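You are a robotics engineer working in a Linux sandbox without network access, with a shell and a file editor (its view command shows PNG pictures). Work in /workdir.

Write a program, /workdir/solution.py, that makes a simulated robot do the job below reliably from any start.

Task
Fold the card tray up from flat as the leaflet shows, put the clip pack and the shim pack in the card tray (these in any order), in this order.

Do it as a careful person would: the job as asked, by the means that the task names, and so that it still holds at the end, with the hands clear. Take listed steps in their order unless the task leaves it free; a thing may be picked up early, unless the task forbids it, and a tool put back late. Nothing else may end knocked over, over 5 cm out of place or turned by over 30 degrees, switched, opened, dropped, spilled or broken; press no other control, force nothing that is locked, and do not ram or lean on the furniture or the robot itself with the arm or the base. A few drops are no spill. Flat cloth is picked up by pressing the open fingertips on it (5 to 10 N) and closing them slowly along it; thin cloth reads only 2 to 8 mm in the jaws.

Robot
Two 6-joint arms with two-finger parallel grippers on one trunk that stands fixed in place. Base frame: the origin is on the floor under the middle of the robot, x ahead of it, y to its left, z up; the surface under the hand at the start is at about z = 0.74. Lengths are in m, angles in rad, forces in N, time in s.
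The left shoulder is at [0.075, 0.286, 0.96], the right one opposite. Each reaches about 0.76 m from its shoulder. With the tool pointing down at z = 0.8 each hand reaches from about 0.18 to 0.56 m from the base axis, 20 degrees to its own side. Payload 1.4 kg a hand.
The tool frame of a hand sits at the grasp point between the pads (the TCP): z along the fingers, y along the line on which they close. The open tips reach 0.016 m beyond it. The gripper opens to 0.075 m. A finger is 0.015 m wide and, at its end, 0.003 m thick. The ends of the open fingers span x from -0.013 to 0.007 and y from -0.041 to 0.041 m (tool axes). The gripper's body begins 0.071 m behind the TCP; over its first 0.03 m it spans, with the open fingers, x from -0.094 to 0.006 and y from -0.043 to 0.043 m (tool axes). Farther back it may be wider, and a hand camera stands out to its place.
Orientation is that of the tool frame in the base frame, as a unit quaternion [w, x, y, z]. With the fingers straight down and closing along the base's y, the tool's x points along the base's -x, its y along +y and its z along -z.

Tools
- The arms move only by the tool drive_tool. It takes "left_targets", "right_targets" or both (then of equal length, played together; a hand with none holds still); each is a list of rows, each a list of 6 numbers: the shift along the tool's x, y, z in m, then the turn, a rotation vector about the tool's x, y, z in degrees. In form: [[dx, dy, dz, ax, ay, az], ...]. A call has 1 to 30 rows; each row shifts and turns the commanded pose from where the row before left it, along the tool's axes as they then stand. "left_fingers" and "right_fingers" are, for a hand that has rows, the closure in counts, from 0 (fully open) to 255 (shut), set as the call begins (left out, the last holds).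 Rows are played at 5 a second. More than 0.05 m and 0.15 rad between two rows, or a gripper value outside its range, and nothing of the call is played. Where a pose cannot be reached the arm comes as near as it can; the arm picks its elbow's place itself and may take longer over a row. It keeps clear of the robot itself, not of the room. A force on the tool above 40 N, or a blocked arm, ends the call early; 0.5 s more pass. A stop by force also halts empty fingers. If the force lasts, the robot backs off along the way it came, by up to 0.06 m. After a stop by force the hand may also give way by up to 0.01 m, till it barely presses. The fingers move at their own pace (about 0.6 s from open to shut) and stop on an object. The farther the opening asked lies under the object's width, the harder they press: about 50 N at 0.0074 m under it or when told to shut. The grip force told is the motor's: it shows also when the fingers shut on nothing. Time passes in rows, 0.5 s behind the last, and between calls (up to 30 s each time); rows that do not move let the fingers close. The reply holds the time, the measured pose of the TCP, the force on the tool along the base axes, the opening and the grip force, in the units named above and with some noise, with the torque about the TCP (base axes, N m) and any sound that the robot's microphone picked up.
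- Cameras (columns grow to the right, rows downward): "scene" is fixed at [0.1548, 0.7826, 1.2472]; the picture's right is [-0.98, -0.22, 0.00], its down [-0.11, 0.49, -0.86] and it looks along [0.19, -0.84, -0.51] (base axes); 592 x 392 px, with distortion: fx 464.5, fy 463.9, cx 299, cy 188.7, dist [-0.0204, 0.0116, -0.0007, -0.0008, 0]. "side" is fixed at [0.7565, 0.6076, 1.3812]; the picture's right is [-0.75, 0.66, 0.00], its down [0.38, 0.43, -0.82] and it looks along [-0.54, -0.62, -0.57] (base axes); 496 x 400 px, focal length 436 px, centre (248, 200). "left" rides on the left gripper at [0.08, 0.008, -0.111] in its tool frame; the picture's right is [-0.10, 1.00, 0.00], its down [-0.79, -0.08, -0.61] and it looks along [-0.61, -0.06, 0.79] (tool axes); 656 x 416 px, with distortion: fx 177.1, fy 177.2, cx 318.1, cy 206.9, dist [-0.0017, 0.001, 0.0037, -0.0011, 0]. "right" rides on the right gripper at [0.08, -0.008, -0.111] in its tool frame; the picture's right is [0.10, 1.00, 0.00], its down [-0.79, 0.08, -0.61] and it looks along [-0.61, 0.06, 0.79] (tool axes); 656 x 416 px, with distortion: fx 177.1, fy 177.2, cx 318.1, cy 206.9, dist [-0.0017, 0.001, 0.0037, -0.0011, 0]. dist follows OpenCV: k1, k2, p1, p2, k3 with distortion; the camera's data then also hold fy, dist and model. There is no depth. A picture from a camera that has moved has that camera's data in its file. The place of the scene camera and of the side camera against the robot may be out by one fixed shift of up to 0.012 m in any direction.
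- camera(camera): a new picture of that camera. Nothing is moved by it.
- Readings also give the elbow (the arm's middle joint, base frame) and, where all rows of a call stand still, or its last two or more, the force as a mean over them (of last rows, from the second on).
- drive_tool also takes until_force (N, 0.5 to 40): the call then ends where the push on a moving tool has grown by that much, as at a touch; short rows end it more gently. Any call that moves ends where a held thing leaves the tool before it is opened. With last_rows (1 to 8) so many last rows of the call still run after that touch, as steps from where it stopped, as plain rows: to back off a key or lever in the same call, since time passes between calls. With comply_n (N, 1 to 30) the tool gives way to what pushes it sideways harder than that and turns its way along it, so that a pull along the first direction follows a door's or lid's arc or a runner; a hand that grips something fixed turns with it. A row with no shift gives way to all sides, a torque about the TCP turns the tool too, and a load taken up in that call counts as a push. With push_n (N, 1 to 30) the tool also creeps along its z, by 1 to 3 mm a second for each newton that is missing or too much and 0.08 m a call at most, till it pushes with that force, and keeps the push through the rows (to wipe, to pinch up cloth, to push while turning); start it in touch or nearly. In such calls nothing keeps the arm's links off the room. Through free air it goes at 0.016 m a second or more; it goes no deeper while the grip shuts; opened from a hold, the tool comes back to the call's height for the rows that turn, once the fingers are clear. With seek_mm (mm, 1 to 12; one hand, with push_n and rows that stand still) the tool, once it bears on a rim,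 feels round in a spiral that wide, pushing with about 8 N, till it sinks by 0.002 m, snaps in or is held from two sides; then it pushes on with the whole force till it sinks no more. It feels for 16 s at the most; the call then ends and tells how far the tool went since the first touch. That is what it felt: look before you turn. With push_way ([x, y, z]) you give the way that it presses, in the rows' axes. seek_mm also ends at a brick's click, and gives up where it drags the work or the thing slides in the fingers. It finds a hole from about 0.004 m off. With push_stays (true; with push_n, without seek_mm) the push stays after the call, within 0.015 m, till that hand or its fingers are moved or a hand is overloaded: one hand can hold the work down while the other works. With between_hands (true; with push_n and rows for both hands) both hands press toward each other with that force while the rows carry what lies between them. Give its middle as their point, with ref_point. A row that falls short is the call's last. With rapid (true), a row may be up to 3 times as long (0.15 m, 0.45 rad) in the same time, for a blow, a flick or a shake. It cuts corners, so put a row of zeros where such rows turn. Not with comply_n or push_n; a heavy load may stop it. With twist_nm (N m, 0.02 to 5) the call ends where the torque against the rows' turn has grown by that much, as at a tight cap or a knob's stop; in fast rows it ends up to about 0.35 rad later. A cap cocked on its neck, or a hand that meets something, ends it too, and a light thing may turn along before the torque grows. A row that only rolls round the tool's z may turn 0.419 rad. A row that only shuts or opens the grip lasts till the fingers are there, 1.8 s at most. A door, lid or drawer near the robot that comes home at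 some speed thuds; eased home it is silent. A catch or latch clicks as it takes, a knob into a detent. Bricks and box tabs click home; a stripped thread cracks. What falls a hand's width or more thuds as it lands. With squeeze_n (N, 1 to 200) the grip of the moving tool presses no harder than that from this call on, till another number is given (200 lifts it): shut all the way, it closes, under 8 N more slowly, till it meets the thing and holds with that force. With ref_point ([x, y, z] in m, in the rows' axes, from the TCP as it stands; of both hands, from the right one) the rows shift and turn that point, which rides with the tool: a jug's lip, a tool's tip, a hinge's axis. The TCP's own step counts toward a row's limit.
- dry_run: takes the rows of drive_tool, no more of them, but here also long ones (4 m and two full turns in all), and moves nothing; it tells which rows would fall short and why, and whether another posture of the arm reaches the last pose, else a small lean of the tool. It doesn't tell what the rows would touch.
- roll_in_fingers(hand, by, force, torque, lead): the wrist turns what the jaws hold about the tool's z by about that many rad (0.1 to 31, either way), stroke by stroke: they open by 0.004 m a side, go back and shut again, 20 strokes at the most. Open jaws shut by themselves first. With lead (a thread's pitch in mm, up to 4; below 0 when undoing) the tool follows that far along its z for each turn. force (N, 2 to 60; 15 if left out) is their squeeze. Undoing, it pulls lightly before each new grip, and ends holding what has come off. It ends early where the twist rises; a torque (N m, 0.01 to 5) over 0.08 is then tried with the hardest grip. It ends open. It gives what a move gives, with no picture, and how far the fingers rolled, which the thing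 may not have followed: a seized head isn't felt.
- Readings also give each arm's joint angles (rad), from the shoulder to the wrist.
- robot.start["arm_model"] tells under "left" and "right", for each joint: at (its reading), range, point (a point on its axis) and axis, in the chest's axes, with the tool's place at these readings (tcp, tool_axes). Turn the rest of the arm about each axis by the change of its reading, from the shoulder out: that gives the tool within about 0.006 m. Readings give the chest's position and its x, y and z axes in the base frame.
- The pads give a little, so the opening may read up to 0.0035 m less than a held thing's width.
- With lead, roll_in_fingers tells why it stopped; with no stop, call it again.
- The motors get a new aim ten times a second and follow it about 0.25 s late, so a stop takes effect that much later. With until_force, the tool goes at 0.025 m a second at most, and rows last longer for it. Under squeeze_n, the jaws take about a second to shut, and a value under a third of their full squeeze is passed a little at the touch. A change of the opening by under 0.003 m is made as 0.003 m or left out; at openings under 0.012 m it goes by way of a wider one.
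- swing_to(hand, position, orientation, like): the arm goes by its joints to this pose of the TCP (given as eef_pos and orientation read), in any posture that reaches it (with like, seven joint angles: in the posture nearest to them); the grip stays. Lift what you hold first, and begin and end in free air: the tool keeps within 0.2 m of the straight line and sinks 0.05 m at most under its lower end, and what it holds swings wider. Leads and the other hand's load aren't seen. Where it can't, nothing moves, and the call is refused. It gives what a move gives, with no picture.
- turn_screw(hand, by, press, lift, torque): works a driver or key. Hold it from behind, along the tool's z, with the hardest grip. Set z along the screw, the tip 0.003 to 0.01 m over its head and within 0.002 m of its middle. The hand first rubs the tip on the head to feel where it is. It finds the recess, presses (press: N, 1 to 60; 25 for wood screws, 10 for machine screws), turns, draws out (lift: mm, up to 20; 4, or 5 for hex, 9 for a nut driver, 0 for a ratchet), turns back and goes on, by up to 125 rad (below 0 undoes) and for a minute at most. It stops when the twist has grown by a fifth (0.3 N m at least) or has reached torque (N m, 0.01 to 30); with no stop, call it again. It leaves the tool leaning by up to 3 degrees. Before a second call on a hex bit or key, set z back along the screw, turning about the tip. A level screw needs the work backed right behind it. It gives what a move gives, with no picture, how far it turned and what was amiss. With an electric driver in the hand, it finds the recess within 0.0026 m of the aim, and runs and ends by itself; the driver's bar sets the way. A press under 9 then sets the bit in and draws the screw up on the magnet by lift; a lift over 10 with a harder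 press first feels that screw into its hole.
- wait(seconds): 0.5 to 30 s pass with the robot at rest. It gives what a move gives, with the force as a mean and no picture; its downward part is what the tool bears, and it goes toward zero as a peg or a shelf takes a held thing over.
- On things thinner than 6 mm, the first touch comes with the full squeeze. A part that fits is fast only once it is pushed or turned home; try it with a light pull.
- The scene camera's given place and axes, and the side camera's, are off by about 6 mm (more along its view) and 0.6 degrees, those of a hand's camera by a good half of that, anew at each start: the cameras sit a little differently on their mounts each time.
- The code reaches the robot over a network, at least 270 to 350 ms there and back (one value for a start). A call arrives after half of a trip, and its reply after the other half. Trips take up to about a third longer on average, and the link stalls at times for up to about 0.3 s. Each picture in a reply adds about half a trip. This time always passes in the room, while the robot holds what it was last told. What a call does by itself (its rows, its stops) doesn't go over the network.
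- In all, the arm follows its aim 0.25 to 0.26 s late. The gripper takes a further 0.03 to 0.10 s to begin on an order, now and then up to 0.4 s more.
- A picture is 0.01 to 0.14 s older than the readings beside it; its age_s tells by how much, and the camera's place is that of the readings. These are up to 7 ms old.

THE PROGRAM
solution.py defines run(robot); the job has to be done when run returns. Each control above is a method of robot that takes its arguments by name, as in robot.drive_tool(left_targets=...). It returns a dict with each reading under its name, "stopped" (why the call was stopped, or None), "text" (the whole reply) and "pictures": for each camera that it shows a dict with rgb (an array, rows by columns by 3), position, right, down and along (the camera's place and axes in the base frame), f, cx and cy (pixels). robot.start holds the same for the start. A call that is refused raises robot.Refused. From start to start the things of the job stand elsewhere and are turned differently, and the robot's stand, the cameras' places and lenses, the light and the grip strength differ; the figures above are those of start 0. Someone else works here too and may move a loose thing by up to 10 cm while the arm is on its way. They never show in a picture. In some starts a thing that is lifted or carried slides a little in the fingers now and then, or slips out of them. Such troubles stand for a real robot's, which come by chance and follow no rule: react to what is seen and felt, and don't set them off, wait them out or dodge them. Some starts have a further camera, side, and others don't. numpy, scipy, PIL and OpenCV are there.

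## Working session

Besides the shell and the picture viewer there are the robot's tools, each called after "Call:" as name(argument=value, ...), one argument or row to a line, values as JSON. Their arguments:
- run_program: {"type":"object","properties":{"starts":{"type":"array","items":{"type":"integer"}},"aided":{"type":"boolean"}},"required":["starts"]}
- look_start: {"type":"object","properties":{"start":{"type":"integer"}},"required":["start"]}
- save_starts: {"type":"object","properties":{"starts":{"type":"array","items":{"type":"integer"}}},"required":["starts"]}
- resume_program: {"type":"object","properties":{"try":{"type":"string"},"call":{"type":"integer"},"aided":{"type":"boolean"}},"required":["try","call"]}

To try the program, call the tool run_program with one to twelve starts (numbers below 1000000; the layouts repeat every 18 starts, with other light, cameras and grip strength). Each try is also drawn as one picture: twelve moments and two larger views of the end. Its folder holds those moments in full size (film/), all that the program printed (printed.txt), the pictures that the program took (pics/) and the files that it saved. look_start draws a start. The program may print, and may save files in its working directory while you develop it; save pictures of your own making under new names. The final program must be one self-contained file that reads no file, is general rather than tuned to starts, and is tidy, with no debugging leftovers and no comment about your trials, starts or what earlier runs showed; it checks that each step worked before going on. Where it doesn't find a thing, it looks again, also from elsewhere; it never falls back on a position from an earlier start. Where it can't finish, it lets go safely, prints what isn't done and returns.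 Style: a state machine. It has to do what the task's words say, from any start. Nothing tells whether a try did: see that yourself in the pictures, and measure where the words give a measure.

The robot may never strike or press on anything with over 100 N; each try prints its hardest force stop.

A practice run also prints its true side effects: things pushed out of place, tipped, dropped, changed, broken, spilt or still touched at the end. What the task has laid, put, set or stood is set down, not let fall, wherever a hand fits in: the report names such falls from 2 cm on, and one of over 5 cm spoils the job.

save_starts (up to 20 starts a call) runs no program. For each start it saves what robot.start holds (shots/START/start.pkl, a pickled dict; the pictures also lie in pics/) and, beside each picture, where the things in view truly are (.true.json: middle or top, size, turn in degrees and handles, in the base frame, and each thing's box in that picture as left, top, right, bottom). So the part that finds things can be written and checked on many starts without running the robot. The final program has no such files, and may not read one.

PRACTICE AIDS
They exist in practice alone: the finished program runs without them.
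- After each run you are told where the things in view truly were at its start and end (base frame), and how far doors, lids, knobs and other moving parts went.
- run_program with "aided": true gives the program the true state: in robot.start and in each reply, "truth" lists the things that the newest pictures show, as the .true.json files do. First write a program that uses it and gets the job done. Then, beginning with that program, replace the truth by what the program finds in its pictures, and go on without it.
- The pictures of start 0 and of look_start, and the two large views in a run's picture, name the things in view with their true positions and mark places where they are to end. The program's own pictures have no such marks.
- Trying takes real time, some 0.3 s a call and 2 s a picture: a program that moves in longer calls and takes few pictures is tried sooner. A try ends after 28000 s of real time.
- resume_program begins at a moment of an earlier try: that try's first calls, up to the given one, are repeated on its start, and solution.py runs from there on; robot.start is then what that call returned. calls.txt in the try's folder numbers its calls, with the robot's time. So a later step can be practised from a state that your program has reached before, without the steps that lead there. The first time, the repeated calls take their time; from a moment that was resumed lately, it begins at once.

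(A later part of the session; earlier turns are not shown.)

Call:
run_program(
  starts=[1008,1009,1010,1011,1012,1013,1014,1015,1016],
)

```text
start 1008: the program ran to its end; ended at 1298 s after 574 calls; force stops 0; side effects: none; picture: runs/086_start1008/film.png
truly, at the start (base frame, m): card tray middle [0.337, -0.027, 0.741], turned 101.0 degrees; clip pack middle [0.322, 0.342, 0.753], turned 62.0 degrees; card tray inside top [0.333, -0.028, 0.743], turned 101.0 degrees; shim pack middle [0.411, -0.395, 0.751], turned 164.0 degrees; card tray left back ear middle [0.266, -0.177, 0.741], turned to 0.0 degrees (shut 90.0, open 0.0); card tray left outer wall middle [0.363, -0.165, 0.741], turned to 0.0 degrees (shut 90.0, open 0.0); card tray right back ear middle [0.217, 0.088, 0.741], turned to 0.0 degrees (shut 90.0, open 0.0); card tray right outer wall middle [0.311, 0.11, 0.741], turned to 0.0 degrees (shut 90.0, open 0.0); card tray left wall top middle [0.369, -0.199, 0.741], turned to 0.0 degrees (shut 90.0, open 0.0); card tray right wall top middle [0.305, 0.145, 0.741], turned to 0.0 degrees (shut 90.0, open 0.0); card tray left inner wall middle [0.375, -0.233, 0.741], turned to 0.0 degrees (shut 90.0, open 0.0); card tray right inner wall middle [0.299, 0.178, 0.741], turned to 0.0 degrees (shut 90.0, open 0.0); card tray back wall middle [0.24, -0.045, 0.741], turned to 0.0 degrees (shut 90.0, open 0.0); card tray right front ear middle [0.408, 0.123, 0.741], turned to 0.0 degrees (shut 90.0, open 0.0); card tray left front ear middle [0.457, -0.142, 0.741], turned to 0.0 degrees (shut 90.0, open 0.0); card tray front wall middle [0.434, -0.009, 0.741], turned to 0.0 degrees (shut 90.0, open 0.0)
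truly, at the end (base frame, m): card tray middle [0.405, -0.022, 0.741], turned 91.0 degrees; clip pack middle [0.397, 0.021, 0.756], turned 92.0 degrees; card tray inside top [0.401, -0.022, 0.743], turned 91.0 degrees; shim pack middle [0.397, -0.064, 0.754], turned 92.0 degrees; card tray left wall top middle [0.408, -0.127, 0.805], turned to 80.2 degrees (shut 90.0, open 0.0); card tray left outer wall middle [0.408, -0.13, 0.773], turned to 89.6 degrees (shut 90.0, open 0.0); card tray left inner wall middle [0.408, -0.123, 0.775], turned to 99.1 degrees (shut 90.0, open 0.0); card tray right wall top middle [0.402, 0.083, 0.805], turned to 80.6 degrees (shut 90.0, open 0.0); card tray left front ear middle [0.445, -0.126, 0.772], turned to 89.6 degrees (shut 90.0, open 0.0); card tray right back ear middle [0.366, 0.082, 0.771], turned to 89.6 degrees (shut 90.0, open 0.0); card tray right outer wall middle [0.402, 0.087, 0.773], turned to 89.6 degrees (shut 90.0, open 0.0); card tray right inner wall middle [0.403, 0.08, 0.774], turned to 98.6 degrees (shut 90.0, open 0.0); card tray right front ear middle [0.439, 0.084, 0.772], turned to 89.6 degrees (shut 90.0, open 0.0); card tray back wall middle [0.339, -0.023, 0.773], turned to 90.7 degrees (shut 90.0, open 0.0); card tray front wall middle [0.472, -0.02, 0.773], turned to 89.3 degrees (shut 90.0, open 0.0)
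truly, parts that move: card tray left back ear turns from 90 (shut) to 0 (open) degrees: 0 at the start, -14.9 to 145.9 on the way, 89.6 at the end; card tray left outer wall turns from 90 (shut) to 0 (open) degrees: 0 at the start, -0.1 to 90.4 on the way, 89.6 at the end; card tray right back ear turns from 90 (shut) to 0 (open) degrees: 0 at the start, -14.9 to 150.2 on the way, 89.6 at the end; card tray right outer wall turns from 90 (shut) to 0 (open) degrees: 0 at the start, -0.1 to 93.8 on the way, 89.6 at the end; card tray left wall top turns from 90 (shut) to 0 (open) degrees: 0 at the start, 0 to 99.7 on the way, 80.2 at the end; card tray right wall top turns from 90 (shut) to 0 (open) degrees: 0 at the start, 0 to 98.4 on the way, 80.6 at the end; card tray left inner wall turns from 90 (shut) to 0 (open) degrees: 0 at the start, -0.2 to 108.9 on the way, 99.1 at the end; card tray right inner wall turns from 90 (shut) to 0 (open) degrees: 0 at the start, -0.1 to 111.9 on the way, 98.6 at the end
The tray is folded and both packs are in it.

start 1009: the program ran to its end; ended at 1288 s after 572 calls; force stops 0; side effects: none; picture: runs/086_start1009/film.png
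truly, at the start (base frame, m): card tray middle [0.532, 0.108, 0.741], turned -73.0 degrees; clip pack middle [0.646, 0.534, 0.753], turned -12.0 degrees; card tray inside top [0.536, 0.109, 0.743], turned -73.0 degrees; shim pack middle [0.563, -0.222, 0.751], turned 106.0 degrees; card tray left inner wall middle [0.469, 0.307, 0.741], turned to 0.0 degrees (shut 90.0, open 0.0); card tray left wall top middle [0.48, 0.274, 0.741], turned to 0.0 degrees (shut 90.0, open 0.0); card tray left front ear middle [0.399, 0.207, 0.741], turned to 0.0 degrees (shut 90.0, open 0.0); card tray left outer wall middle [0.49, 0.241, 0.741], turned to 0.0 degrees (shut 90.0, open 0.0)
truly, at the end (base frame, m): card tray middle [0.42, 0.055, 0.741], turned -92.0 degrees; clip pack middle [0.408, 0.099, 0.756], turned -93.0 degrees; card tray inside top [0.424, 0.055, 0.743], turned -92.0 degrees; shim pack middle [0.404, 0.013, 0.754], turned 89.0 degrees; card tray left wall top middle [0.423, 0.161, 0.805], turned to 80.2 degrees (shut 90.0, open 0.0); card tray left front ear middle [0.387, 0.162, 0.771], turned to 89.6 degrees (shut 90.0, open 0.0); card tray left outer wall middle [0.423, 0.164, 0.773], turned to 89.6 degrees (shut 90.0, open 0.0); card tray left inner wall middle [0.423, 0.157, 0.775], turned to 99.1 degrees (shut 90.0, open 0.0); card tray left back ear middle [0.46, 0.159, 0.772], turned to 89.6 degrees (shut 90.0, open 0.0); card tray front wall middle [0.354, 0.057, 0.773], turned to 90.7 degrees (shut 90.0, open 0.0); card tray right wall top middle [0.417, -0.05, 0.805], turned to 80.8 degrees (shut 90.0, open 0.0); card tray right front ear middle [0.381, -0.049, 0.771], turned to 89.6 degrees (shut 90.0, open 0.0); card tray right outer wall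 middle [0.417, -0.053, 0.773], turned to 89.6 degrees (shut 90.0, open 0.0); card tray right inner wall middle [0.417, -0.046, 0.774], turned to 98.5 degrees (shut 90.0, open 0.0); card tray right back ear middle [0.454, -0.051, 0.772], turned to 89.6 degrees (shut 90.0, open 0.0); card tray back wall middle [0.487, 0.054, 0.773], turned to 89.3 degrees (shut 90.0, open 0.0)
truly, parts that move: card tray left inner wall turns from 90 (shut) to 0 (open) degrees: 0 at the start, -0.1 to 105 on the way, 99.1 at the end; card tray left wall top turns from 90 (shut) to 0 (open) degrees: 0 at the start, 0 to 98.8 on the way, 80.2 at the end; card tray left front ear turns from 90 (shut) to 0 (open) degrees: 0 at the start, -15.9 to 146.6 on the way, 89.6 at the end; card tray left outer wall turns from 90 (shut) to 0 (open) degrees: 0 at the start, -0.1 to 94.1 on the way, 89.6 at the end; card tray front wall turns from 90 (shut) to 0 (open) degrees: 0 at the start, 0 to 142.2 on the way, 90.7 at the end; card tray right front ear turns from 90 (shut) to 0 (open) degrees: 0 at the start, -15.9 to 151.3 on the way, 89.6 at the end; card tray left back ear turns from 90 (shut) to 0 (open) degrees: 0 at the start, -15.8 to 140.8 on the way, 89.6 at the end; card tray right inner wall turns from 90 (shut) to 0 (open) degrees: 0 at the start, -0.2 to 106.9 on the way, 98.5 at the end
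The tray is folded and both packs are in it.

start 1010: the program ran to its end; ended at 1383 s after 612 calls; force stops 0; side effects: none; picture: runs/086_start1010/film.png
truly, at the start (base frame, m): card tray middle [0.532, 0.065, 0.741], turned -78.0 degrees; clip pack middle [0.59, 0.339, 0.753], turned 156.0 degrees; card tray inside top [0.536, 0.066, 0.743], turned -78.0 degrees; shim pack middle [0.522, -0.262, 0.751], turned 42.0 degrees; card tray left inner wall middle [0.489, 0.27, 0.741], turned to 0.0 degrees (shut 90.0, open 0.0); card tray left wall top middle [0.496, 0.236, 0.741], turned to 0.0 degrees (shut 90.0, open 0.0); card tray left front ear middle [0.41, 0.177, 0.741], turned to 0.0 degrees (shut 90.0, open 0.0); card tray left outer wall middle [0.503, 0.202, 0.741], turned to 0.0 degrees (shut 90.0, open 0.0)
truly, at the end (base frame, m): card tray middle [0.422, 0.058, 0.741], turned -91.0 degrees; clip pack middle [0.41, 0.1, 0.756], turned 87.0 degrees; card tray inside top [0.426, 0.058, 0.743], turned -91.0 degrees; shim pack middle [0.407, 0.019, 0.754], turned 89.0 degrees; card tray left wall top middle [0.424, 0.163, 0.805], turned to 80.4 degrees (shut 90.0, open 0.0); card tray left front ear middle [0.388, 0.164, 0.771], turned to 89.6 degrees (shut 90.0, open 0.0); card tray left outer wall middle [0.424, 0.167, 0.773], turned to 89.6 degrees (shut 90.0, open 0.0); card tray left inner wall middle [0.424, 0.159, 0.775], turned to 98.9 degrees (shut 90.0, open 0.0); card tray left back ear middle [0.461, 0.162, 0.772], turned to 89.6 degrees (shut 90.0, open 0.0); card tray front wall middle [0.355, 0.059, 0.773], turned to 90.7 degrees (shut 90.0, open 0.0); card tray right wall top middle [0.419,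 -0.047, 0.805], turned to 80.4 degrees (shut 90.0, open 0.0); card tray right front ear middle [0.383, -0.046, 0.771], turned to 89.6 degrees (shut 90.0, open 0.0); card tray right outer wall middle [0.419, -0.05, 0.773], turned to 89.6 degrees (shut 90.0, open 0.0); card tray right inner wall middle [0.419, -0.043, 0.774], turned to 98.8 degrees (shut 90.0, open 0.0); card tray right back ear middle [0.456, -0.048, 0.772], turned to 89.6 degrees (shut 90.0, open 0.0); card tray back wall middle [0.488, 0.057, 0.773], turned to 89.3 degrees (shut 90.0, open 0.0)
truly, parts that move: card tray left inner wall turns from 90 (shut) to 0 (open) degrees: 0 at the start, -0.2 to 108.8 on the way, 98.9 at the end; card tray left wall top turns from 90 (shut) to 0 (open) degrees: 0 at the start, 0 to 96.5 on the way, 80.4 at the end; card tray left front ear turns from 90 (shut) to 0 (open) degrees: 0 at the start, -3.2 to 153.5 on the way, 89.6 at the end; card tray left outer wall turns from 90 (shut) to 0 (open) degrees: 0 at the start, -0.1 to 95 on the way, 89.6 at the end; card tray right front ear turns from 90 (shut) to 0 (open) degrees: 0 at the start, -3.2 to 146.7 on the way, 89.6 at the end; card tray front wall turns from 90 (shut) to 0 (open) degrees: 0 at the start, 0 to 136 on the way, 90.7 at the end; card tray right wall top turns from 90 (shut) to 0 (open) degrees: 0 at the start, 0 to 99.7 on the way, 80.4 at the end; card tray right inner wall turns from 90 (shut) to 0 (open) degrees: 0 at the start, -0.2 to 111 on the way, 98.8 at the end
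The tray is folded and both packs are in it.

start 1011: the program ran to its end; ended at 1301 s after 583 calls; force stops 0; side effects: none; picture: runs/086_start1011/film.png
truly, at the start (base frame, m): card tray middle [0.359, 0.169, 0.741], turned -62.0 degrees; clip pack middle [0.448, 0.469, 0.753], turned -74.0 degrees; card tray inside top [0.363, 0.17, 0.743], turned -62.0 degrees; shim pack middle [0.45, -0.2, 0.751], turned 65.0 degrees; card tray left inner wall middle [0.26, 0.353, 0.741], turned to 0.0 degrees (shut 90.0, open 0.0); card tray left wall top middle [0.276, 0.322, 0.741], turned to 0.0 degrees (shut 90.0, open 0.0); card tray left back ear middle [0.381, 0.333, 0.741], turned to 0.0 degrees (shut 90.0, open 0.0); card tray left outer wall middle [0.293, 0.292, 0.741], turned to 0.0 degrees (shut 90.0, open 0.0); card tray left front ear middle [0.21, 0.241, 0.741], turned to 0.0 degrees (shut 90.0, open 0.0); card tray right front ear middle [0.338, 0.004, 0.741], turned to 0.0 degrees (shut 90.0, open 0.0); card tray right inner wall middle [0.459, -0.016, 0.741], turned to 0.0 degrees (shut 90.0, open 0.0)
truly, at the end (base frame, m): card tray middle [0.387, 0.057, 0.741], turned -87.0 degrees; clip pack middle [0.373, 0.104, 0.756], turned -89.0 degrees; card tray inside top [0.391, 0.058, 0.743], turned -87.0 degrees; shim pack middle [0.378, 0.015, 0.754], turned 92.0 degrees; card tray left wall top middle [0.382, 0.163, 0.805], turned to 80.7 degrees (shut 90.0, open 0.0); card tray left front ear middle [0.346, 0.161, 0.771], turned to 89.6 degrees (shut 90.0, open 0.0); card tray left outer wall middle [0.382, 0.166, 0.773], turned to 89.6 degrees (shut 90.0, open 0.0); card tray left inner wall middle [0.382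, 0.159, 0.774], turned to 98.5 degrees (shut 90.0, open 0.0); card tray left back ear middle [0.419, 0.164, 0.772], turned to 89.6 degrees (shut 90.0, open 0.0); card tray right wall top middle [0.393, -0.048, 0.805], turned to 80.9 degrees (shut 90.0, open 0.0); card tray front wall middle [0.321, 0.054, 0.773], turned to 90.7 degrees (shut 90.0, open 0.0); card tray right front ear middle [0.356, -0.049, 0.771], turned to 89.6 degrees (shut 90.0, open 0.0); card tray right outer wall middle [0.393, -0.051, 0.773], turned to 89.6 degrees (shut 90.0, open 0.0); card tray right inner wall middle [0.392, -0.044, 0.774], turned to 98.4 degrees (shut 90.0, open 0.0); card tray right back ear middle [0.429, -0.046, 0.772], turned to 89.6 degrees (shut 90.0, open 0.0); card tray back wall middle [0.454, 0.061, 0.773], turned to 90.0 degrees (shut 90.0, open 0.0)
truly, parts that move: card tray left inner wall turns from 90 (shut) to 0 (open) degrees: 0 at the start, -0.1 to 109.8 on the way, 98.5 at the end; card tray left wall top turns from 90 (shut) to 0 (open) degrees: 0 at the start, 0 to 98.5 on the way, 80.7 at the end; card tray left back ear turns from 90 (shut) to 0 (open) degrees: 0 at the start, -17.2 to 143.5 on the way, 89.6 at the end; card tray left outer wall turns from 90 (shut) to 0 (open) degrees: 0 at the start, -0.1 to 94.2 on the way, 89.6 at the end; card tray left front ear turns from 90 (shut) to 0 (open) degrees: 0 at the start, -13.1 to 146.1 on the way, 89.6 at the end; card tray right front ear turns from 90 (shut) to 0 (open) degrees: 0 at the start, -13.1 to 147.5 on the way, 89.6 at the end; card tray right inner wall turns from 90 (shut) to 0 (open) degrees: 0 at the start, -0.1 to 109.3 on the way, 98.4 at the end; card tray front wall turns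 from 90 (shut) to 0 (open) degrees: 0 at the start, 0 to 141.2 on the way, 90.7 at the end
The tray is folded and both packs are in it.

start 1012: the program ran to its end; ended at 1309 s after 587 calls; force stops 0; side effects: none; picture: runs/086_start1012/film.png
truly, at the start (base frame, m): card tray middle [0.325, -0.054, 0.741], turned -68.0 degrees; clip pack middle [0.509, 0.183, 0.753], turned 165.0 degrees; card tray inside top [0.328, -0.053, 0.743], turned -68.0 degrees; shim pack middle [0.42, -0.408, 0.751], turned 172.0 degrees; card tray right front ear middle [0.286, -0.216, 0.741], turned to 0.0 degrees (shut 90.0, open 0.0); card tray front wall middle [0.234, -0.091, 0.741], turned to 0.0 degrees (shut 90.0, open 0.0); card tray right outer wall middle [0.378, -0.184, 0.741], turned to 0.0 degrees (shut 90.0, open 0.0); card tray right wall top middle [0.391, -0.216, 0.741], turned to 0.0 degrees (shut 90.0, open 0.0); card tray right inner wall middle [0.404, -0.248, 0.741], turned to 0.0 degrees (shut 90.0, open 0.0); card tray right back ear middle [0.465, -0.142, 0.741], turned to 0.0 degrees (shut 90.0, open 0.0); card tray back wall middle [0.415, -0.017, 0.741], turned to 0.0 degrees (shut 90.0, open 0.0); card tray left front ear middle [0.184, 0.034, 0.741], turned to 0.0 degrees (shut 90.0, open 0.0); card tray left outer wall middle [0.271, 0.075, 0.741], turned to 0.0 degrees (shut 90.0, open 0.0); card tray left inner wall middle [0.245, 0.139, 0.741], turned to 0.0 degrees (shut 90.0, open 0.0); card tray left wall top middle [0.258, 0.108, 0.741], turned to 0.0 degrees (shut 90.0, open 0.0); card tray left back ear middle [0.363, 0.107, 0.741], turned to 0.0 degrees (shut 90.0, open 0.0)
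truly, at the end (base frame, m): card tray middle [0.394, -0.026, 0.741], turned -92.0 degrees; clip pack middle [0.386, 0.02, 0.756], turned 88.0 degrees; card tray inside top [0.398, -0.026, 0.743], turned -92.0 degrees; shim pack middle [0.377, -0.07, 0.754], turned 89.0 degrees; card tray right wall top middle [0.39, -0.131, 0.805], turned to 80.1 degrees (shut 90.0, open 0.0); card tray right front ear middle [0.354, -0.13, 0.771], turned to 89.6 degrees (shut 90.0, open 0.0); card tray right outer wall middle [0.39, -0.134, 0.773], turned to 89.6 degrees (shut 90.0, open 0.0); card tray right inner wall middle [0.39, -0.127, 0.775], turned to 99.2 degrees (shut 90.0, open 0.0); card tray right back ear middle [0.427, -0.132, 0.772], turned to 89.6 degrees (shut 90.0, open 0.0); card tray left wall top middle [0.397, 0.079, 0.805], turned to 80.5 degrees (shut 90.0, open 0.0); card tray left front ear middle [0.361, 0.08, 0.771], turned to 89.6 degrees (shut 90.0, open 0.0); card tray left outer wall middle [0.397, 0.082, 0.773], turned to 89.6 degrees (shut 90.0, open 0.0); card tray left inner wall middle [0.397, 0.075, 0.774], turned to 98.8 degrees (shut 90.0, open 0.0); card tray front wall middle [0.327, -0.024, 0.773], turned to 90.7 degrees (shut 90.0, open 0.0); card tray back wall middle [0.46, -0.028, 0.773], turned to 89.4 degrees (shut 90.0, open 0.0)
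truly, parts that move: card tray right front ear turns from 90 (shut) to 0 (open) degrees: 0 at the start, -13.8 to 151.9 on the way, 89.6 at the end; card tray front wall turns from 90 (shut) to 0 (open) degrees: 0 at the start, 0 to 141.5 on the way, 90.7 at the end; card tray right outer wall turns from 90 (shut) to 0 (open) degrees: 0 at the start, -0.1 to 90.4 on the way, 89.6 at the end; card tray right wall top turns from 90 (shut) to 0 (open) degrees: 0 at the start, 0 to 99.4 on the way, 80.1 at the end; card tray right inner wall turns from 90 (shut) to 0 (open) degrees: 0 at the start, -0.2 to 110.1 on the way, 99.2 at the end; card tray right back ear turns from 90 (shut) to 0 (open) degrees: 0 at the start, -4.4 to 156.5 on the way, 89.6 at the end; card tray back wall turns from 90 (shut) to 0 (open) degrees: 0 at the start, 0 to 136.8 on the way, 89.4 at the end; card tray left front ear turns from 90 (shut) to 0 (open) degrees: 0 at the start, -13.8 to 148.4 on the way, 89.6 at the end
The tray is folded and both packs are in it.

start 1013: the program ran to its end; ended at 1779 s after 797 calls; force stops 0; side effects: none; picture: runs/086_start1013/film.png
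truly, at the start (base frame, m): card tray middle [0.267, 0.202, 0.741], turned -54.0 degrees; clip pack middle [0.105, 0.507, 0.753], turned -159.0 degrees; card tray inside top [0.27, 0.204, 0.743], turned -54.0 degrees; shim pack middle [0.394, -0.097, 0.751], turned -63.0 degrees; card tray right front ear middle [0.267, 0.036, 0.741], turned to 0.0 degrees (shut 90.0, open 0.0); card tray right outer wall middle [0.348, 0.088, 0.741], turned to 0.0 degrees (shut 90.0, open 0.0); card tray right wall top middle [0.369, 0.06, 0.741], turned to 0.0 degrees (shut 90.0, open 0.0); card tray right inner wall middle [0.389, 0.032, 0.741], turned to 0.0 degrees (shut 90.0, open 0.0); card tray front wall middle [0.187, 0.144, 0.741], turned to 0.0 degrees (shut 90.0, open 0.0); card tray right back ear middle [0.424, 0.149, 0.741], turned to 0.0 degrees (shut 90.0, open 0.0); card tray back wall middle [0.346, 0.259, 0.741], turned to 0.0 degrees (shut 90.0, open 0.0); card tray left inner wall middle [0.144, 0.372, 0.741], turned to 0.0 degrees (shut 90.0, open 0.0); card tray left front ear middle [0.109, 0.255, 0.741], turned to 0.0 degrees (shut 90.0, open 0.0); card tray left wall top middle [0.164, 0.344, 0.741], turned to 0.0 degrees (shut 90.0, open 0.0); card tray left outer wall middle [0.185, 0.315, 0.741], turned to 0.0 degrees (shut 90.0, open 0.0); card tray left back ear middle [0.266, 0.368, 0.741], turned to 0.0 degrees (shut 90.0, open 0.0)
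truly, at the end (base frame, m): card tray middle [0.405, 0.066, 0.741], turned -86.0 degrees; clip pack middle [0.187, 0.431, 0.753], turned -160.0 degrees; card tray inside top [0.409, 0.066, 0.743], turned -86.0 degrees; shim pack middle [0.566, -0.288, 0.751], turned -90.0 degrees; card tray left wall top middle [0.399, 0.171, 0.805], turned to 81.9 degrees (shut 90.0, open 0.0); card tray left front ear middle [0.363, 0.169, 0.771], turned to 89.6 degrees (shut 90.0, open 0.0); card tray left outer wall middle [0.399, 0.174, 0.773], turned to 89.6 degrees (shut 90.0, open 0.0); card tray left inner wall middle [0.399, 0.167, 0.774], turned to 97.4 degrees (shut 90.0, open 0.0); card tray left back ear middle [0.436, 0.173, 0.772], turned to 89.6 degrees (shut 90.0, open 0.0); leaflet middle [0.468, 0.488, 0.873], turned -39.0 degrees; card tray front wall middle [0.34, 0.062, 0.773], turned to 90.9 degrees (shut 90.0, open 0.0); card tray right wall top middle [0.412, -0.039, 0.805], turned to 80.7 degrees (shut 90.0, open 0.0); card tray right front ear middle [0.376, -0.041, 0.771], turned to 89.6 degrees (shut 90.0, open 0.0); card tray right outer wall middle [0.412, -0.042, 0.773], turned to 89.6 degrees (shut 90.0, open 0.0); card tray back wall middle [0.472, 0.07, 0.773], turned to 89.0 degrees (shut 90.0, open 0.0); card tray right inner wall middle [0.412, -0.035, 0.775], turned to 98.6 degrees (shut 90.0, open 0.0)
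truly, parts that move: card tray right front ear turns from 90 (shut) to 0 (open) degrees: 0 at the start, -17.3 to 139.1 on the way, 89.6 at the end; card tray right outer wall turns from 90 (shut) to 0 (open) degrees: 0 at the start, -1.1 to 90.4 on the way, 89.6 at the end; card tray right wall top turns from 90 (shut) to 0 (open) degrees: 0 at the start, -0.1 to 99.4 on the way, 80.7 at the end; card tray right inner wall turns from 90 (shut) to 0 (open) degrees: 0 at the start, 0 to 106.5 on the way, 98.6 at the end; card tray front wall turns from 90 (shut) to 0 (open) degrees: 0 at the start, 0 to 142.7 on the way, 90.9 at the end; card tray right back ear turns from 90 (shut) to 0 (open) degrees: 0 at the start, -17.5 to 135.5 on the way, 89.6 at the end; card tray back wall turns from 90 (shut) to 0 (open) degrees: 0 at the start, 0 to 142.8 on the way, 89 at the end; card tray left inner wall turns from 90 (shut) to 0 (open) degrees: 0 at the start, 0 to 110.6 on the way, 97.4 at the end
Trouble in the step "stow": out of reach
Trouble in the step "stow": the clip pack is out of reach
Trouble in the step "stow": the clip pack is out of reach
Trouble in the step "stow": the clip pack is out of reach
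Trouble in the step "stow": the clip pack is out of reach
Trouble in the step "stow": the clip pack is out of reach
Trouble in the step "stow": the clip pack is out of reach
Trouble in the step "stow": the clip pack is out of reach
Trouble in the step "stow": the clip pack is out of reach
Not done: the clip pack is not in the tray; the shim pack is not in the tray.

start 1014: the program ran to its end; ended at 1281 s after 567 calls; force stops 0; side effects: none; picture: runs/086_start1014/film.png
truly, at the start (base frame, m): card tray middle [0.438, -0.08, 0.741], turned -90.0 degrees; clip pack middle [0.43, 0.351, 0.753], turned -19.0 degrees; card tray inside top [0.442, -0.08, 0.743], turned -90.0 degrees; shim pack middle [0.593, -0.368, 0.751], turned -32.0 degrees; card tray right front ear middle [0.34, -0.214, 0.741], turned to 0.0 degrees (shut 90.0, open 0.0); card tray left front ear middle [0.342, 0.056, 0.741], turned to 0.0 degrees (shut 90.0, open 0.0); card tray front wall middle [0.34, -0.079, 0.741], turned to 0.0 degrees (shut 90.0, open 0.0); card tray right outer wall middle [0.437, -0.22, 0.741], turned to 0.0 degrees (shut 90.0, open 0.0); card tray right wall top middle [0.437, -0.255, 0.741], turned to 0.0 degrees (shut 90.0, open 0.0); card tray left inner wall middle [0.439, 0.129, 0.741], turned to 0.0 degrees (shut 90.0, open 0.0); card tray left wall top middle [0.439, 0.095, 0.741], turned to 0.0 degrees (shut 90.0, open 0.0); card tray left outer wall middle [0.439, 0.06, 0.741], turned to 0.0 degrees (shut 90.0, open 0.0); card tray right inner wall middle [0.437, -0.289, 0.741], turned to 0.0 degrees (shut 90.0, open 0.0); card tray right back ear middle [0.534, -0.215, 0.741], turned to 0.0 degrees (shut 90.0, open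 0.0); card tray back wall middle [0.536, -0.08, 0.741], turned to 0.0 degrees (shut 90.0, open 0.0); card tray left back ear middle [0.535, 0.054, 0.741], turned to 0.0 degrees (shut 90.0, open 0.0)
truly, at the end (base frame, m): card tray middle [0.393, -0.019, 0.741], turned -93.0 degrees; clip pack middle [0.382, 0.024, 0.756], turned -93.0 degrees; card tray inside top [0.397, -0.019, 0.743], turned -93.0 degrees; shim pack middle [0.38, -0.057, 0.754], turned -94.0 degrees; card tray right wall top middle [0.387, -0.124, 0.805], turned to 80.2 degrees (shut 90.0, open 0.0); card tray right front ear middle [0.351, -0.122, 0.771], turned to 89.6 degrees (shut 90.0, open 0.0); card tray right outer wall middle [0.387, -0.127, 0.773], turned to 89.6 degrees (shut 90.0, open 0.0); card tray right inner wall middle [0.388, -0.12, 0.775], turned to 99.0 degrees (shut 90.0, open 0.0); card tray left wall top middle [0.399, 0.086, 0.805], turned to 80.9 degrees (shut 90.0, open 0.0); card tray right back ear middle [0.424, -0.126, 0.772], turned to 89.6 degrees (shut 90.0, open 0.0); card tray left front ear middle [0.363, 0.088, 0.771], turned to 89.6 degrees (shut 90.0, open 0.0); card tray left outer wall middle [0.4, 0.089, 0.773], turned to 89.6 degrees (shut 90.0, open 0.0); card tray left inner wall middle [0.399, 0.082, 0.774], turned to 98.3 degrees (shut 90.0, open 0.0); card tray left back ear middle [0.436, 0.084, 0.772], turned to 89.6 degrees (shut 90.0, open 0.0); card tray front wall middle [0.327, -0.015, 0.773], turned to 90.7 degrees (shut 90.0, open 0.0); card tray back wall middle [0.46, -0.023, 0.773], turned to 89.3 degrees (shut 90.0, open 0.0)
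truly, parts that move: card tray right front ear turns from 90 (shut) to 0 (open) degrees: 0 at the start, -16.4 to 140.3 on the way, 89.6 at the end; card tray left front ear turns from 90 (shut) to 0 (open) degrees: 0 at the start, -16.4 to 140 on the way, 89.6 at the end; card tray front wall turns from 90 (shut) to 0 (open) degrees: 0 at the start, 0 to 142.3 on the way, 90.7 at the end; card tray right outer wall turns from 90 (shut) to 0 (open) degrees: 0 at the start, -0.1 to 90.4 on the way, 89.6 at the end; card tray right wall top turns from 90 (shut) to 0 (open) degrees: 0 at the start, 0 to 99.4 on the way, 80.2 at the end; card tray left inner wall turns from 90 (shut) to 0 (open) degrees: 0 at the start, -0.2 to 106.9 on the way, 98.3 at the end; card tray left wall top turns from 90 (shut) to 0 (open) degrees: 0 at the start, 0 to 99.2 on the way, 80.9 at the end; card tray left outer wall turns from 90 (shut) to 0 (open) degrees: 0 at the start, -0.1 to 95.1 on the way, 89.6 at the end
The tray is folded and both packs are in it.

start 1015: the program ran to its end; ended at 1570 s after 709 calls; force stops 1, the hardest at 40 N; side effects: none; picture: runs/086_start1015/film.png
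truly, at the start (base frame, m): card tray middle [0.414, -0.106, 0.741], turned -90.0 degrees; clip pack middle [0.531, 0.148, 0.753], turned -6.0 degrees; card tray inside top [0.418, -0.106, 0.743], turned -90.0 degrees; shim pack middle [0.594, -0.284, 0.751], turned -131.0 degrees; card tray right inner wall middle [0.414, -0.315, 0.741], turned to 0.0 degrees (shut 90.0, open 0.0); card tray right front ear middle [0.317, -0.241, 0.741], turned to 0.0 degrees (shut 90.0, open 0.0); card tray right wall top middle [0.414, -0.281, 0.741], turned to 0.0 degrees (shut 90.0, open 0.0); card tray right outer wall middle [0.414, -0.246, 0.741], turned to 0.0 degrees (shut 90.0, open 0.0); card tray left inner wall middle [0.414, 0.103, 0.741], turned to 0.0 degrees (shut 90.0, open 0.0)
truly, at the end (base frame, m): card tray middle [0.383, -0.026, 0.741], turned -98.0 degrees; clip pack middle [0.376, 0.02, 0.756], turned 82.0 degrees; card tray inside top [0.387, -0.027, 0.743], turned -98.0 degrees; shim pack middle [0.364, -0.065, 0.754], turned -96.0 degrees; card tray right wall top middle [0.369, -0.13, 0.805], turned to 80.1 degrees (shut 90.0, open 0.0); card tray right front ear middle [0.333, -0.125, 0.771], turned to 89.6 degrees (shut 90.0, open 0.0); card tray right outer wall middle [0.368, -0.134, 0.773], turned to 89.6 degrees (shut 90.0, open 0.0); card tray right inner wall middle [0.369, -0.126, 0.775], turned to 99.1 degrees (shut 90.0, open 0.0); card tray right back ear middle [0.406, -0.135, 0.772], turned to 89.6 degrees (shut 90.0, open 0.0); card tray left wall top middle [0.397, 0.078, 0.805], turned to 80.2 degrees (shut 90.0, open 0.0); card tray left outer wall middle [0.397, 0.082, 0.773], turned to 89.6 degrees (shut 90.0, open 0.0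); card tray left inner wall middle [0.397, 0.075, 0.775], turned to 99.1 degrees (shut 90.0, open 0.0); card tray front wall middle [0.317, -0.017, 0.773], turned to 90.7 degrees (shut 90.0, open 0.0); card tray back wall middle [0.449, -0.035, 0.773], turned to 89.3 degrees (shut 90.0, open 0.0); leaflet middle [0.687, 0.076, 0.873], turned -92.0 degrees
truly, parts that move: card tray right inner wall turns from 90 (shut) to 0 (open) degrees: 0 at the start, 0 to 109.2 on the way, 99.1 at the end; card tray right front ear turns from 90 (shut) to 0 (open) degrees: 0 at the start, -9.5 to 147.1 on the way, 89.6 at the end; card tray right wall top turns from 90 (shut) to 0 (open) degrees: 0 at the start, -0.1 to 99.7 on the way, 80.1 at the end; card tray right outer wall turns from 90 (shut) to 0 (open) degrees: 0 at the start, -0.2 to 90.4 on the way, 89.6 at the end; card tray left inner wall turns from 90 (shut) to 0 (open) degrees: 0 at the start, -0.1 to 106.3 on the way, 99.1 at the end; card tray front wall turns from 90 (shut) to 0 (open) degrees: 0 at the start, 0 to 139.4 on the way, 90.7 at the end; card tray left wall top turns from 90 (shut) to 0 (open) degrees: 0 at the start, -0.1 to 98.1 on the way, 80.2 at the end; card tray left front ear turns from 90 (shut) to 0 (open) degrees: 0 at the start, -9.5 to 143.7 on the way, 89.6 at the end
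Trouble in the step "raise wall": stopped in row 7 (left hand): the force on the tool passed its limit at 40 N (the readings are from after the stop); the commanded pose is now the measured one
The tray is folded and both packs are in it.

start 1016: the program ran to its end; ended at 1248 s after 577 calls; force stops 0; side effects: none; picture: runs/086_start1016/film.png
truly, at the start (base frame, m): card tray middle [0.414, 0.068, 0.741], turned -117.0 degrees; clip pack middle [0.532, 0.338, 0.753], turned -13.0 degrees; card tray inside top [0.417, 0.066, 0.743], turned -117.0 degrees; shim pack middle [0.445, -0.287, 0.751], turned 75.0 degrees; card tray front wall middle [0.326, 0.113, 0.741], turned to 0.0 degrees (shut 90.0, open 0.0); card tray left front ear middle [0.389, 0.232, 0.741], turned to 0.0 degrees (shut 90.0, open 0.0); card tray left outer wall middle [0.477, 0.193, 0.741], turned to 0.0 degrees (shut 90.0, open 0.0); card tray left wall top middle [0.493, 0.224, 0.741], turned to 0.0 degrees (shut 90.0, open 0.0); card tray left inner wall middle [0.509, 0.254, 0.741], turned to 0.0 degrees (shut 90.0, open 0.0); card tray right inner wall middle [0.319, -0.118, 0.741], turned to 0.0 degrees (shut 90.0, open 0.0); card tray right wall top middle [0.335, -0.088, 0.741], turned to 0.0 degrees (shut 90.0, open 0.0); card tray right front ear middle [0.267, -0.008, 0.741], turned to 0.0 degrees (shut 90.0, open 0.0); card tray back wall middle [0.501, 0.023, 0.741], turned to 0.0 degrees (shut 90.0, open 0.0); card tray right outer wall middle [0.35, -0.057, 0.741], turned to 0.0 degrees (shut 90.0, open 0.0); card tray left back ear middle [0.561, 0.144, 0.741], turned to 0.0 degrees (shut 90.0, open 0.0); card tray right back ear middle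 [0.439, -0.096, 0.741], turned to 0.0 degrees (shut 90.0, open 0.0)
truly, at the end (base frame, m): card tray middle [0.398, 0.059, 0.741], turned -92.0 degrees; clip pack middle [0.388, 0.1, 0.756], turned -93.0 degrees; card tray inside top [0.402, 0.059, 0.743], turned -92.0 degrees; shim pack middle [0.383, 0.014, 0.754], turned 88.0 degrees; card tray left wall top middle [0.401, 0.164, 0.805], turned to 79.9 degrees (shut 90.0, open 0.0); card tray left front ear middle [0.365, 0.165, 0.771], turned to 89.6 degrees (shut 90.0, open 0.0); card tray left outer wall middle [0.401, 0.167, 0.773], turned to 89.6 degrees (shut 90.0, open 0.0); card tray left inner wall middle [0.401, 0.16, 0.775], turned to 99.3 degrees (shut 90.0, open 0.0); card tray left back ear middle [0.438, 0.163, 0.772], turned to 89.6 degrees (shut 90.0, open 0.0); card tray front wall middle [0.332, 0.061, 0.773], turned to 90.8 degrees (shut 90.0, open 0.0); card tray right wall top middle [0.394, -0.046, 0.805], turned to 81.1 degrees (shut 90.0, open 0.0); card tray right front ear middle [0.358, -0.045, 0.771], turned to 89.6 degrees (shut 90.0, open 0.0); card tray right outer wall middle [0.394, -0.05, 0.773], turned to 89.6 degrees (shut 90.0, open 0.0); card tray right inner wall middle [0.394, -0.043, 0.774], turned to 98.2 degrees (shut 90.0, open 0.0); card tray back wall middle [0.464, 0.057, 0.773], turned to 90.3 degrees (shut 90.0, open 0.0); card tray right back ear middle [0.43, -0.047, 0.772], turned to 89.6 degrees (shut 90.0, open 0.0)
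truly, parts that move: card tray front wall turns from 90 (shut) to 0 (open) degrees: 0 at the start, 0 to 135 on the way, 90.8 at the end; card tray left front ear turns from 90 (shut) to 0 (open) degrees: 0 at the start, -2.5 to 148.4 on the way, 89.6 at the end; card tray left outer wall turns from 90 (shut) to 0 (open) degrees: 0 at the start, -0.1 to 96.1 on the way, 89.6 at the end; card tray left wall top turns from 90 (shut) to 0 (open) degrees: 0 at the start, 0 to 94.4 on the way, 79.9 at the end; card tray left inner wall turns from 90 (shut) to 0 (open) degrees: 0 at the start, -0.2 to 112 on the way, 99.3 at the end; card tray right inner wall turns from 90 (shut) to 0 (open) degrees: 0 at the start, -0.2 to 109.5 on the way, 98.2 at the end; card tray right wall top turns from 90 (shut) to 0 (open) degrees: 0 at the start, 0 to 99.4 on the way, 81.1 at the end; card tray right front ear turns from 90 (shut) to 0 (open) degrees: 0 at the start, -2.5 to 147.5 on the way, 89.6 at the end
The tray is folded and both packs are in it.
```

View /workdir/runs/086_start1013/film.png

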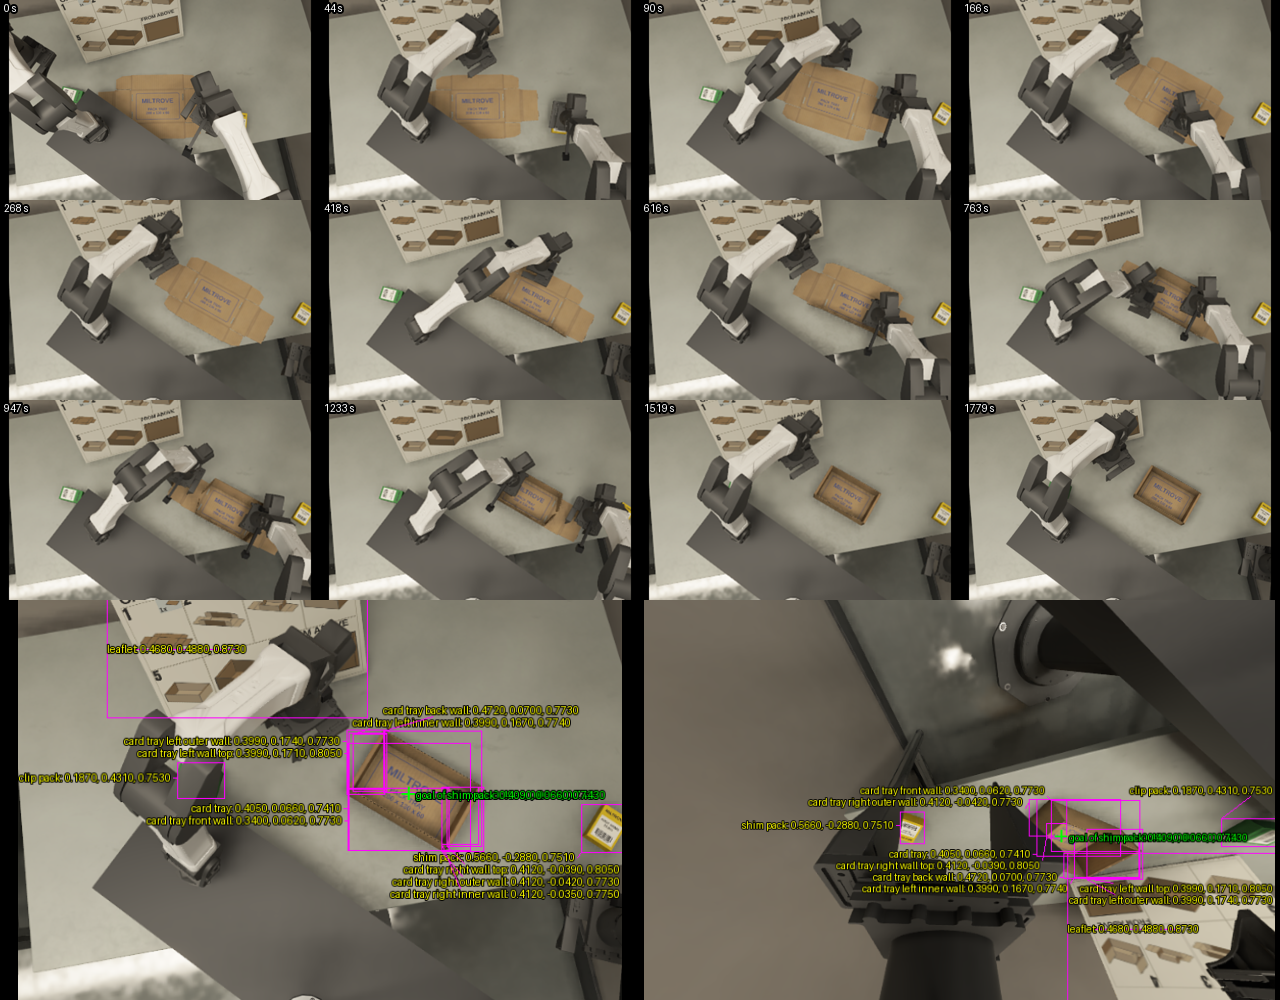

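```bash
cd /workdir; ls runs/086_start1013; wc -l runs/086_start1013/calls.txt; sed -n '640,720p' runs/086_start1013/calls.txt | cut -c1-170; cat x/all.py; cat tr.sh
```

```text
calls.txt
film
film.png
pics
printed.txt
solution.py
797 runs/086_start1013/calls.txt
640 1441.9 s drive_tool
641 1443.6 s swing_to
642 1445.3 s drive_tool
643 1448.0 s drive_tool
644 1448.4 s camera
645 1453.0 s drive_tool
646 1453.4 s camera
647 1457.2 s drive_tool
648 1460.4 s drive_tool
649 1460.8 s camera
650 1465.3 s drive_tool
651 1465.8 s camera
652 1471.5 s drive_tool
653 1476.3 s drive_tool
654 1476.7 s camera
655 1478.6 s drive_tool
656 1483.2 s drive_tool
657 1486.1 s drive_tool
658 1487.2 s drive_tool
659 1488.4 s swing_to
660 1490.2 s drive_tool
661 1491.2 s drive_tool
662 1492.4 s swing_to
663 1493.9 s drive_tool
664 1496.7 s drive_tool
665 1497.0 s camera
666 1501.5 s drive_tool
667 1501.9 s camera
668 1505.6 s drive_tool
669 1508.7 s drive_tool
670 1509.2 s camera
671 1513.5 s drive_tool
672 1513.9 s camera
673 1519.4 s drive_tool
674 1522.3 s drive_tool
675 1523.6 s drive_tool
676 1524.8 s swing_to
677 1526.5 s drive_tool
678 1527.6 s drive_tool
679 1528.7 s swing_to
680 1530.3 s drive_tool
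681 1533.0 s drive_tool
682 1533.3 s camera
683 1537.7 s drive_tool
684 1538.1 s camera
685 1541.8 s drive_tool
686 1545.0 s drive_tool
687 1545.3 s camera
688 1549.7 s drive_tool
689 1550.0 s camera
690 1555.4 s drive_tool
691 1558.2 s drive_tool
692 1559.3 s drive_tool
693 1560.5 s swing_to
694 1562.3 s drive_tool
695 1563.3 s drive_tool
696 1564.6 s swing_to
697 1566.1 s drive_tool
698 1568.8 s drive_tool
699 1569.2 s camera
700 1573.5 s drive_tool
701 1573.9 s camera
702 1577.7 s drive_tool
703 1580.9 s drive_tool
704 1581.3 s camera
705 1585.6 s drive_tool
706 1586.0 s camera
707 1591.5 s drive_tool
708 1594.3 s drive_tool
709 1595.5 s drive_tool
710 1596.7 s swing_to
711 1598.4 s drive_tool
712 1599.5 s drive_tool
713 1600.7 s swing_to
714 1602.1 s drive_tool
715 1604.8 s drive_tool
716 1605.3 s camera
717 1609.6 s drive_tool
718 1610.1 s camera
719 1613.9 s drive_tool
720 1617.0 s drive_tool
def job(J): J.run()
grep -v '^look.*ok' runs/$1*/trace.txt | grep -v MARK | sed -E 's/[LR][bf]E=[0-9-]+ //g; s/off\(.*//; s/[LR]I=9[89] [LR]O=90 [LR]T=8[01] //' | cut -c1-160
```

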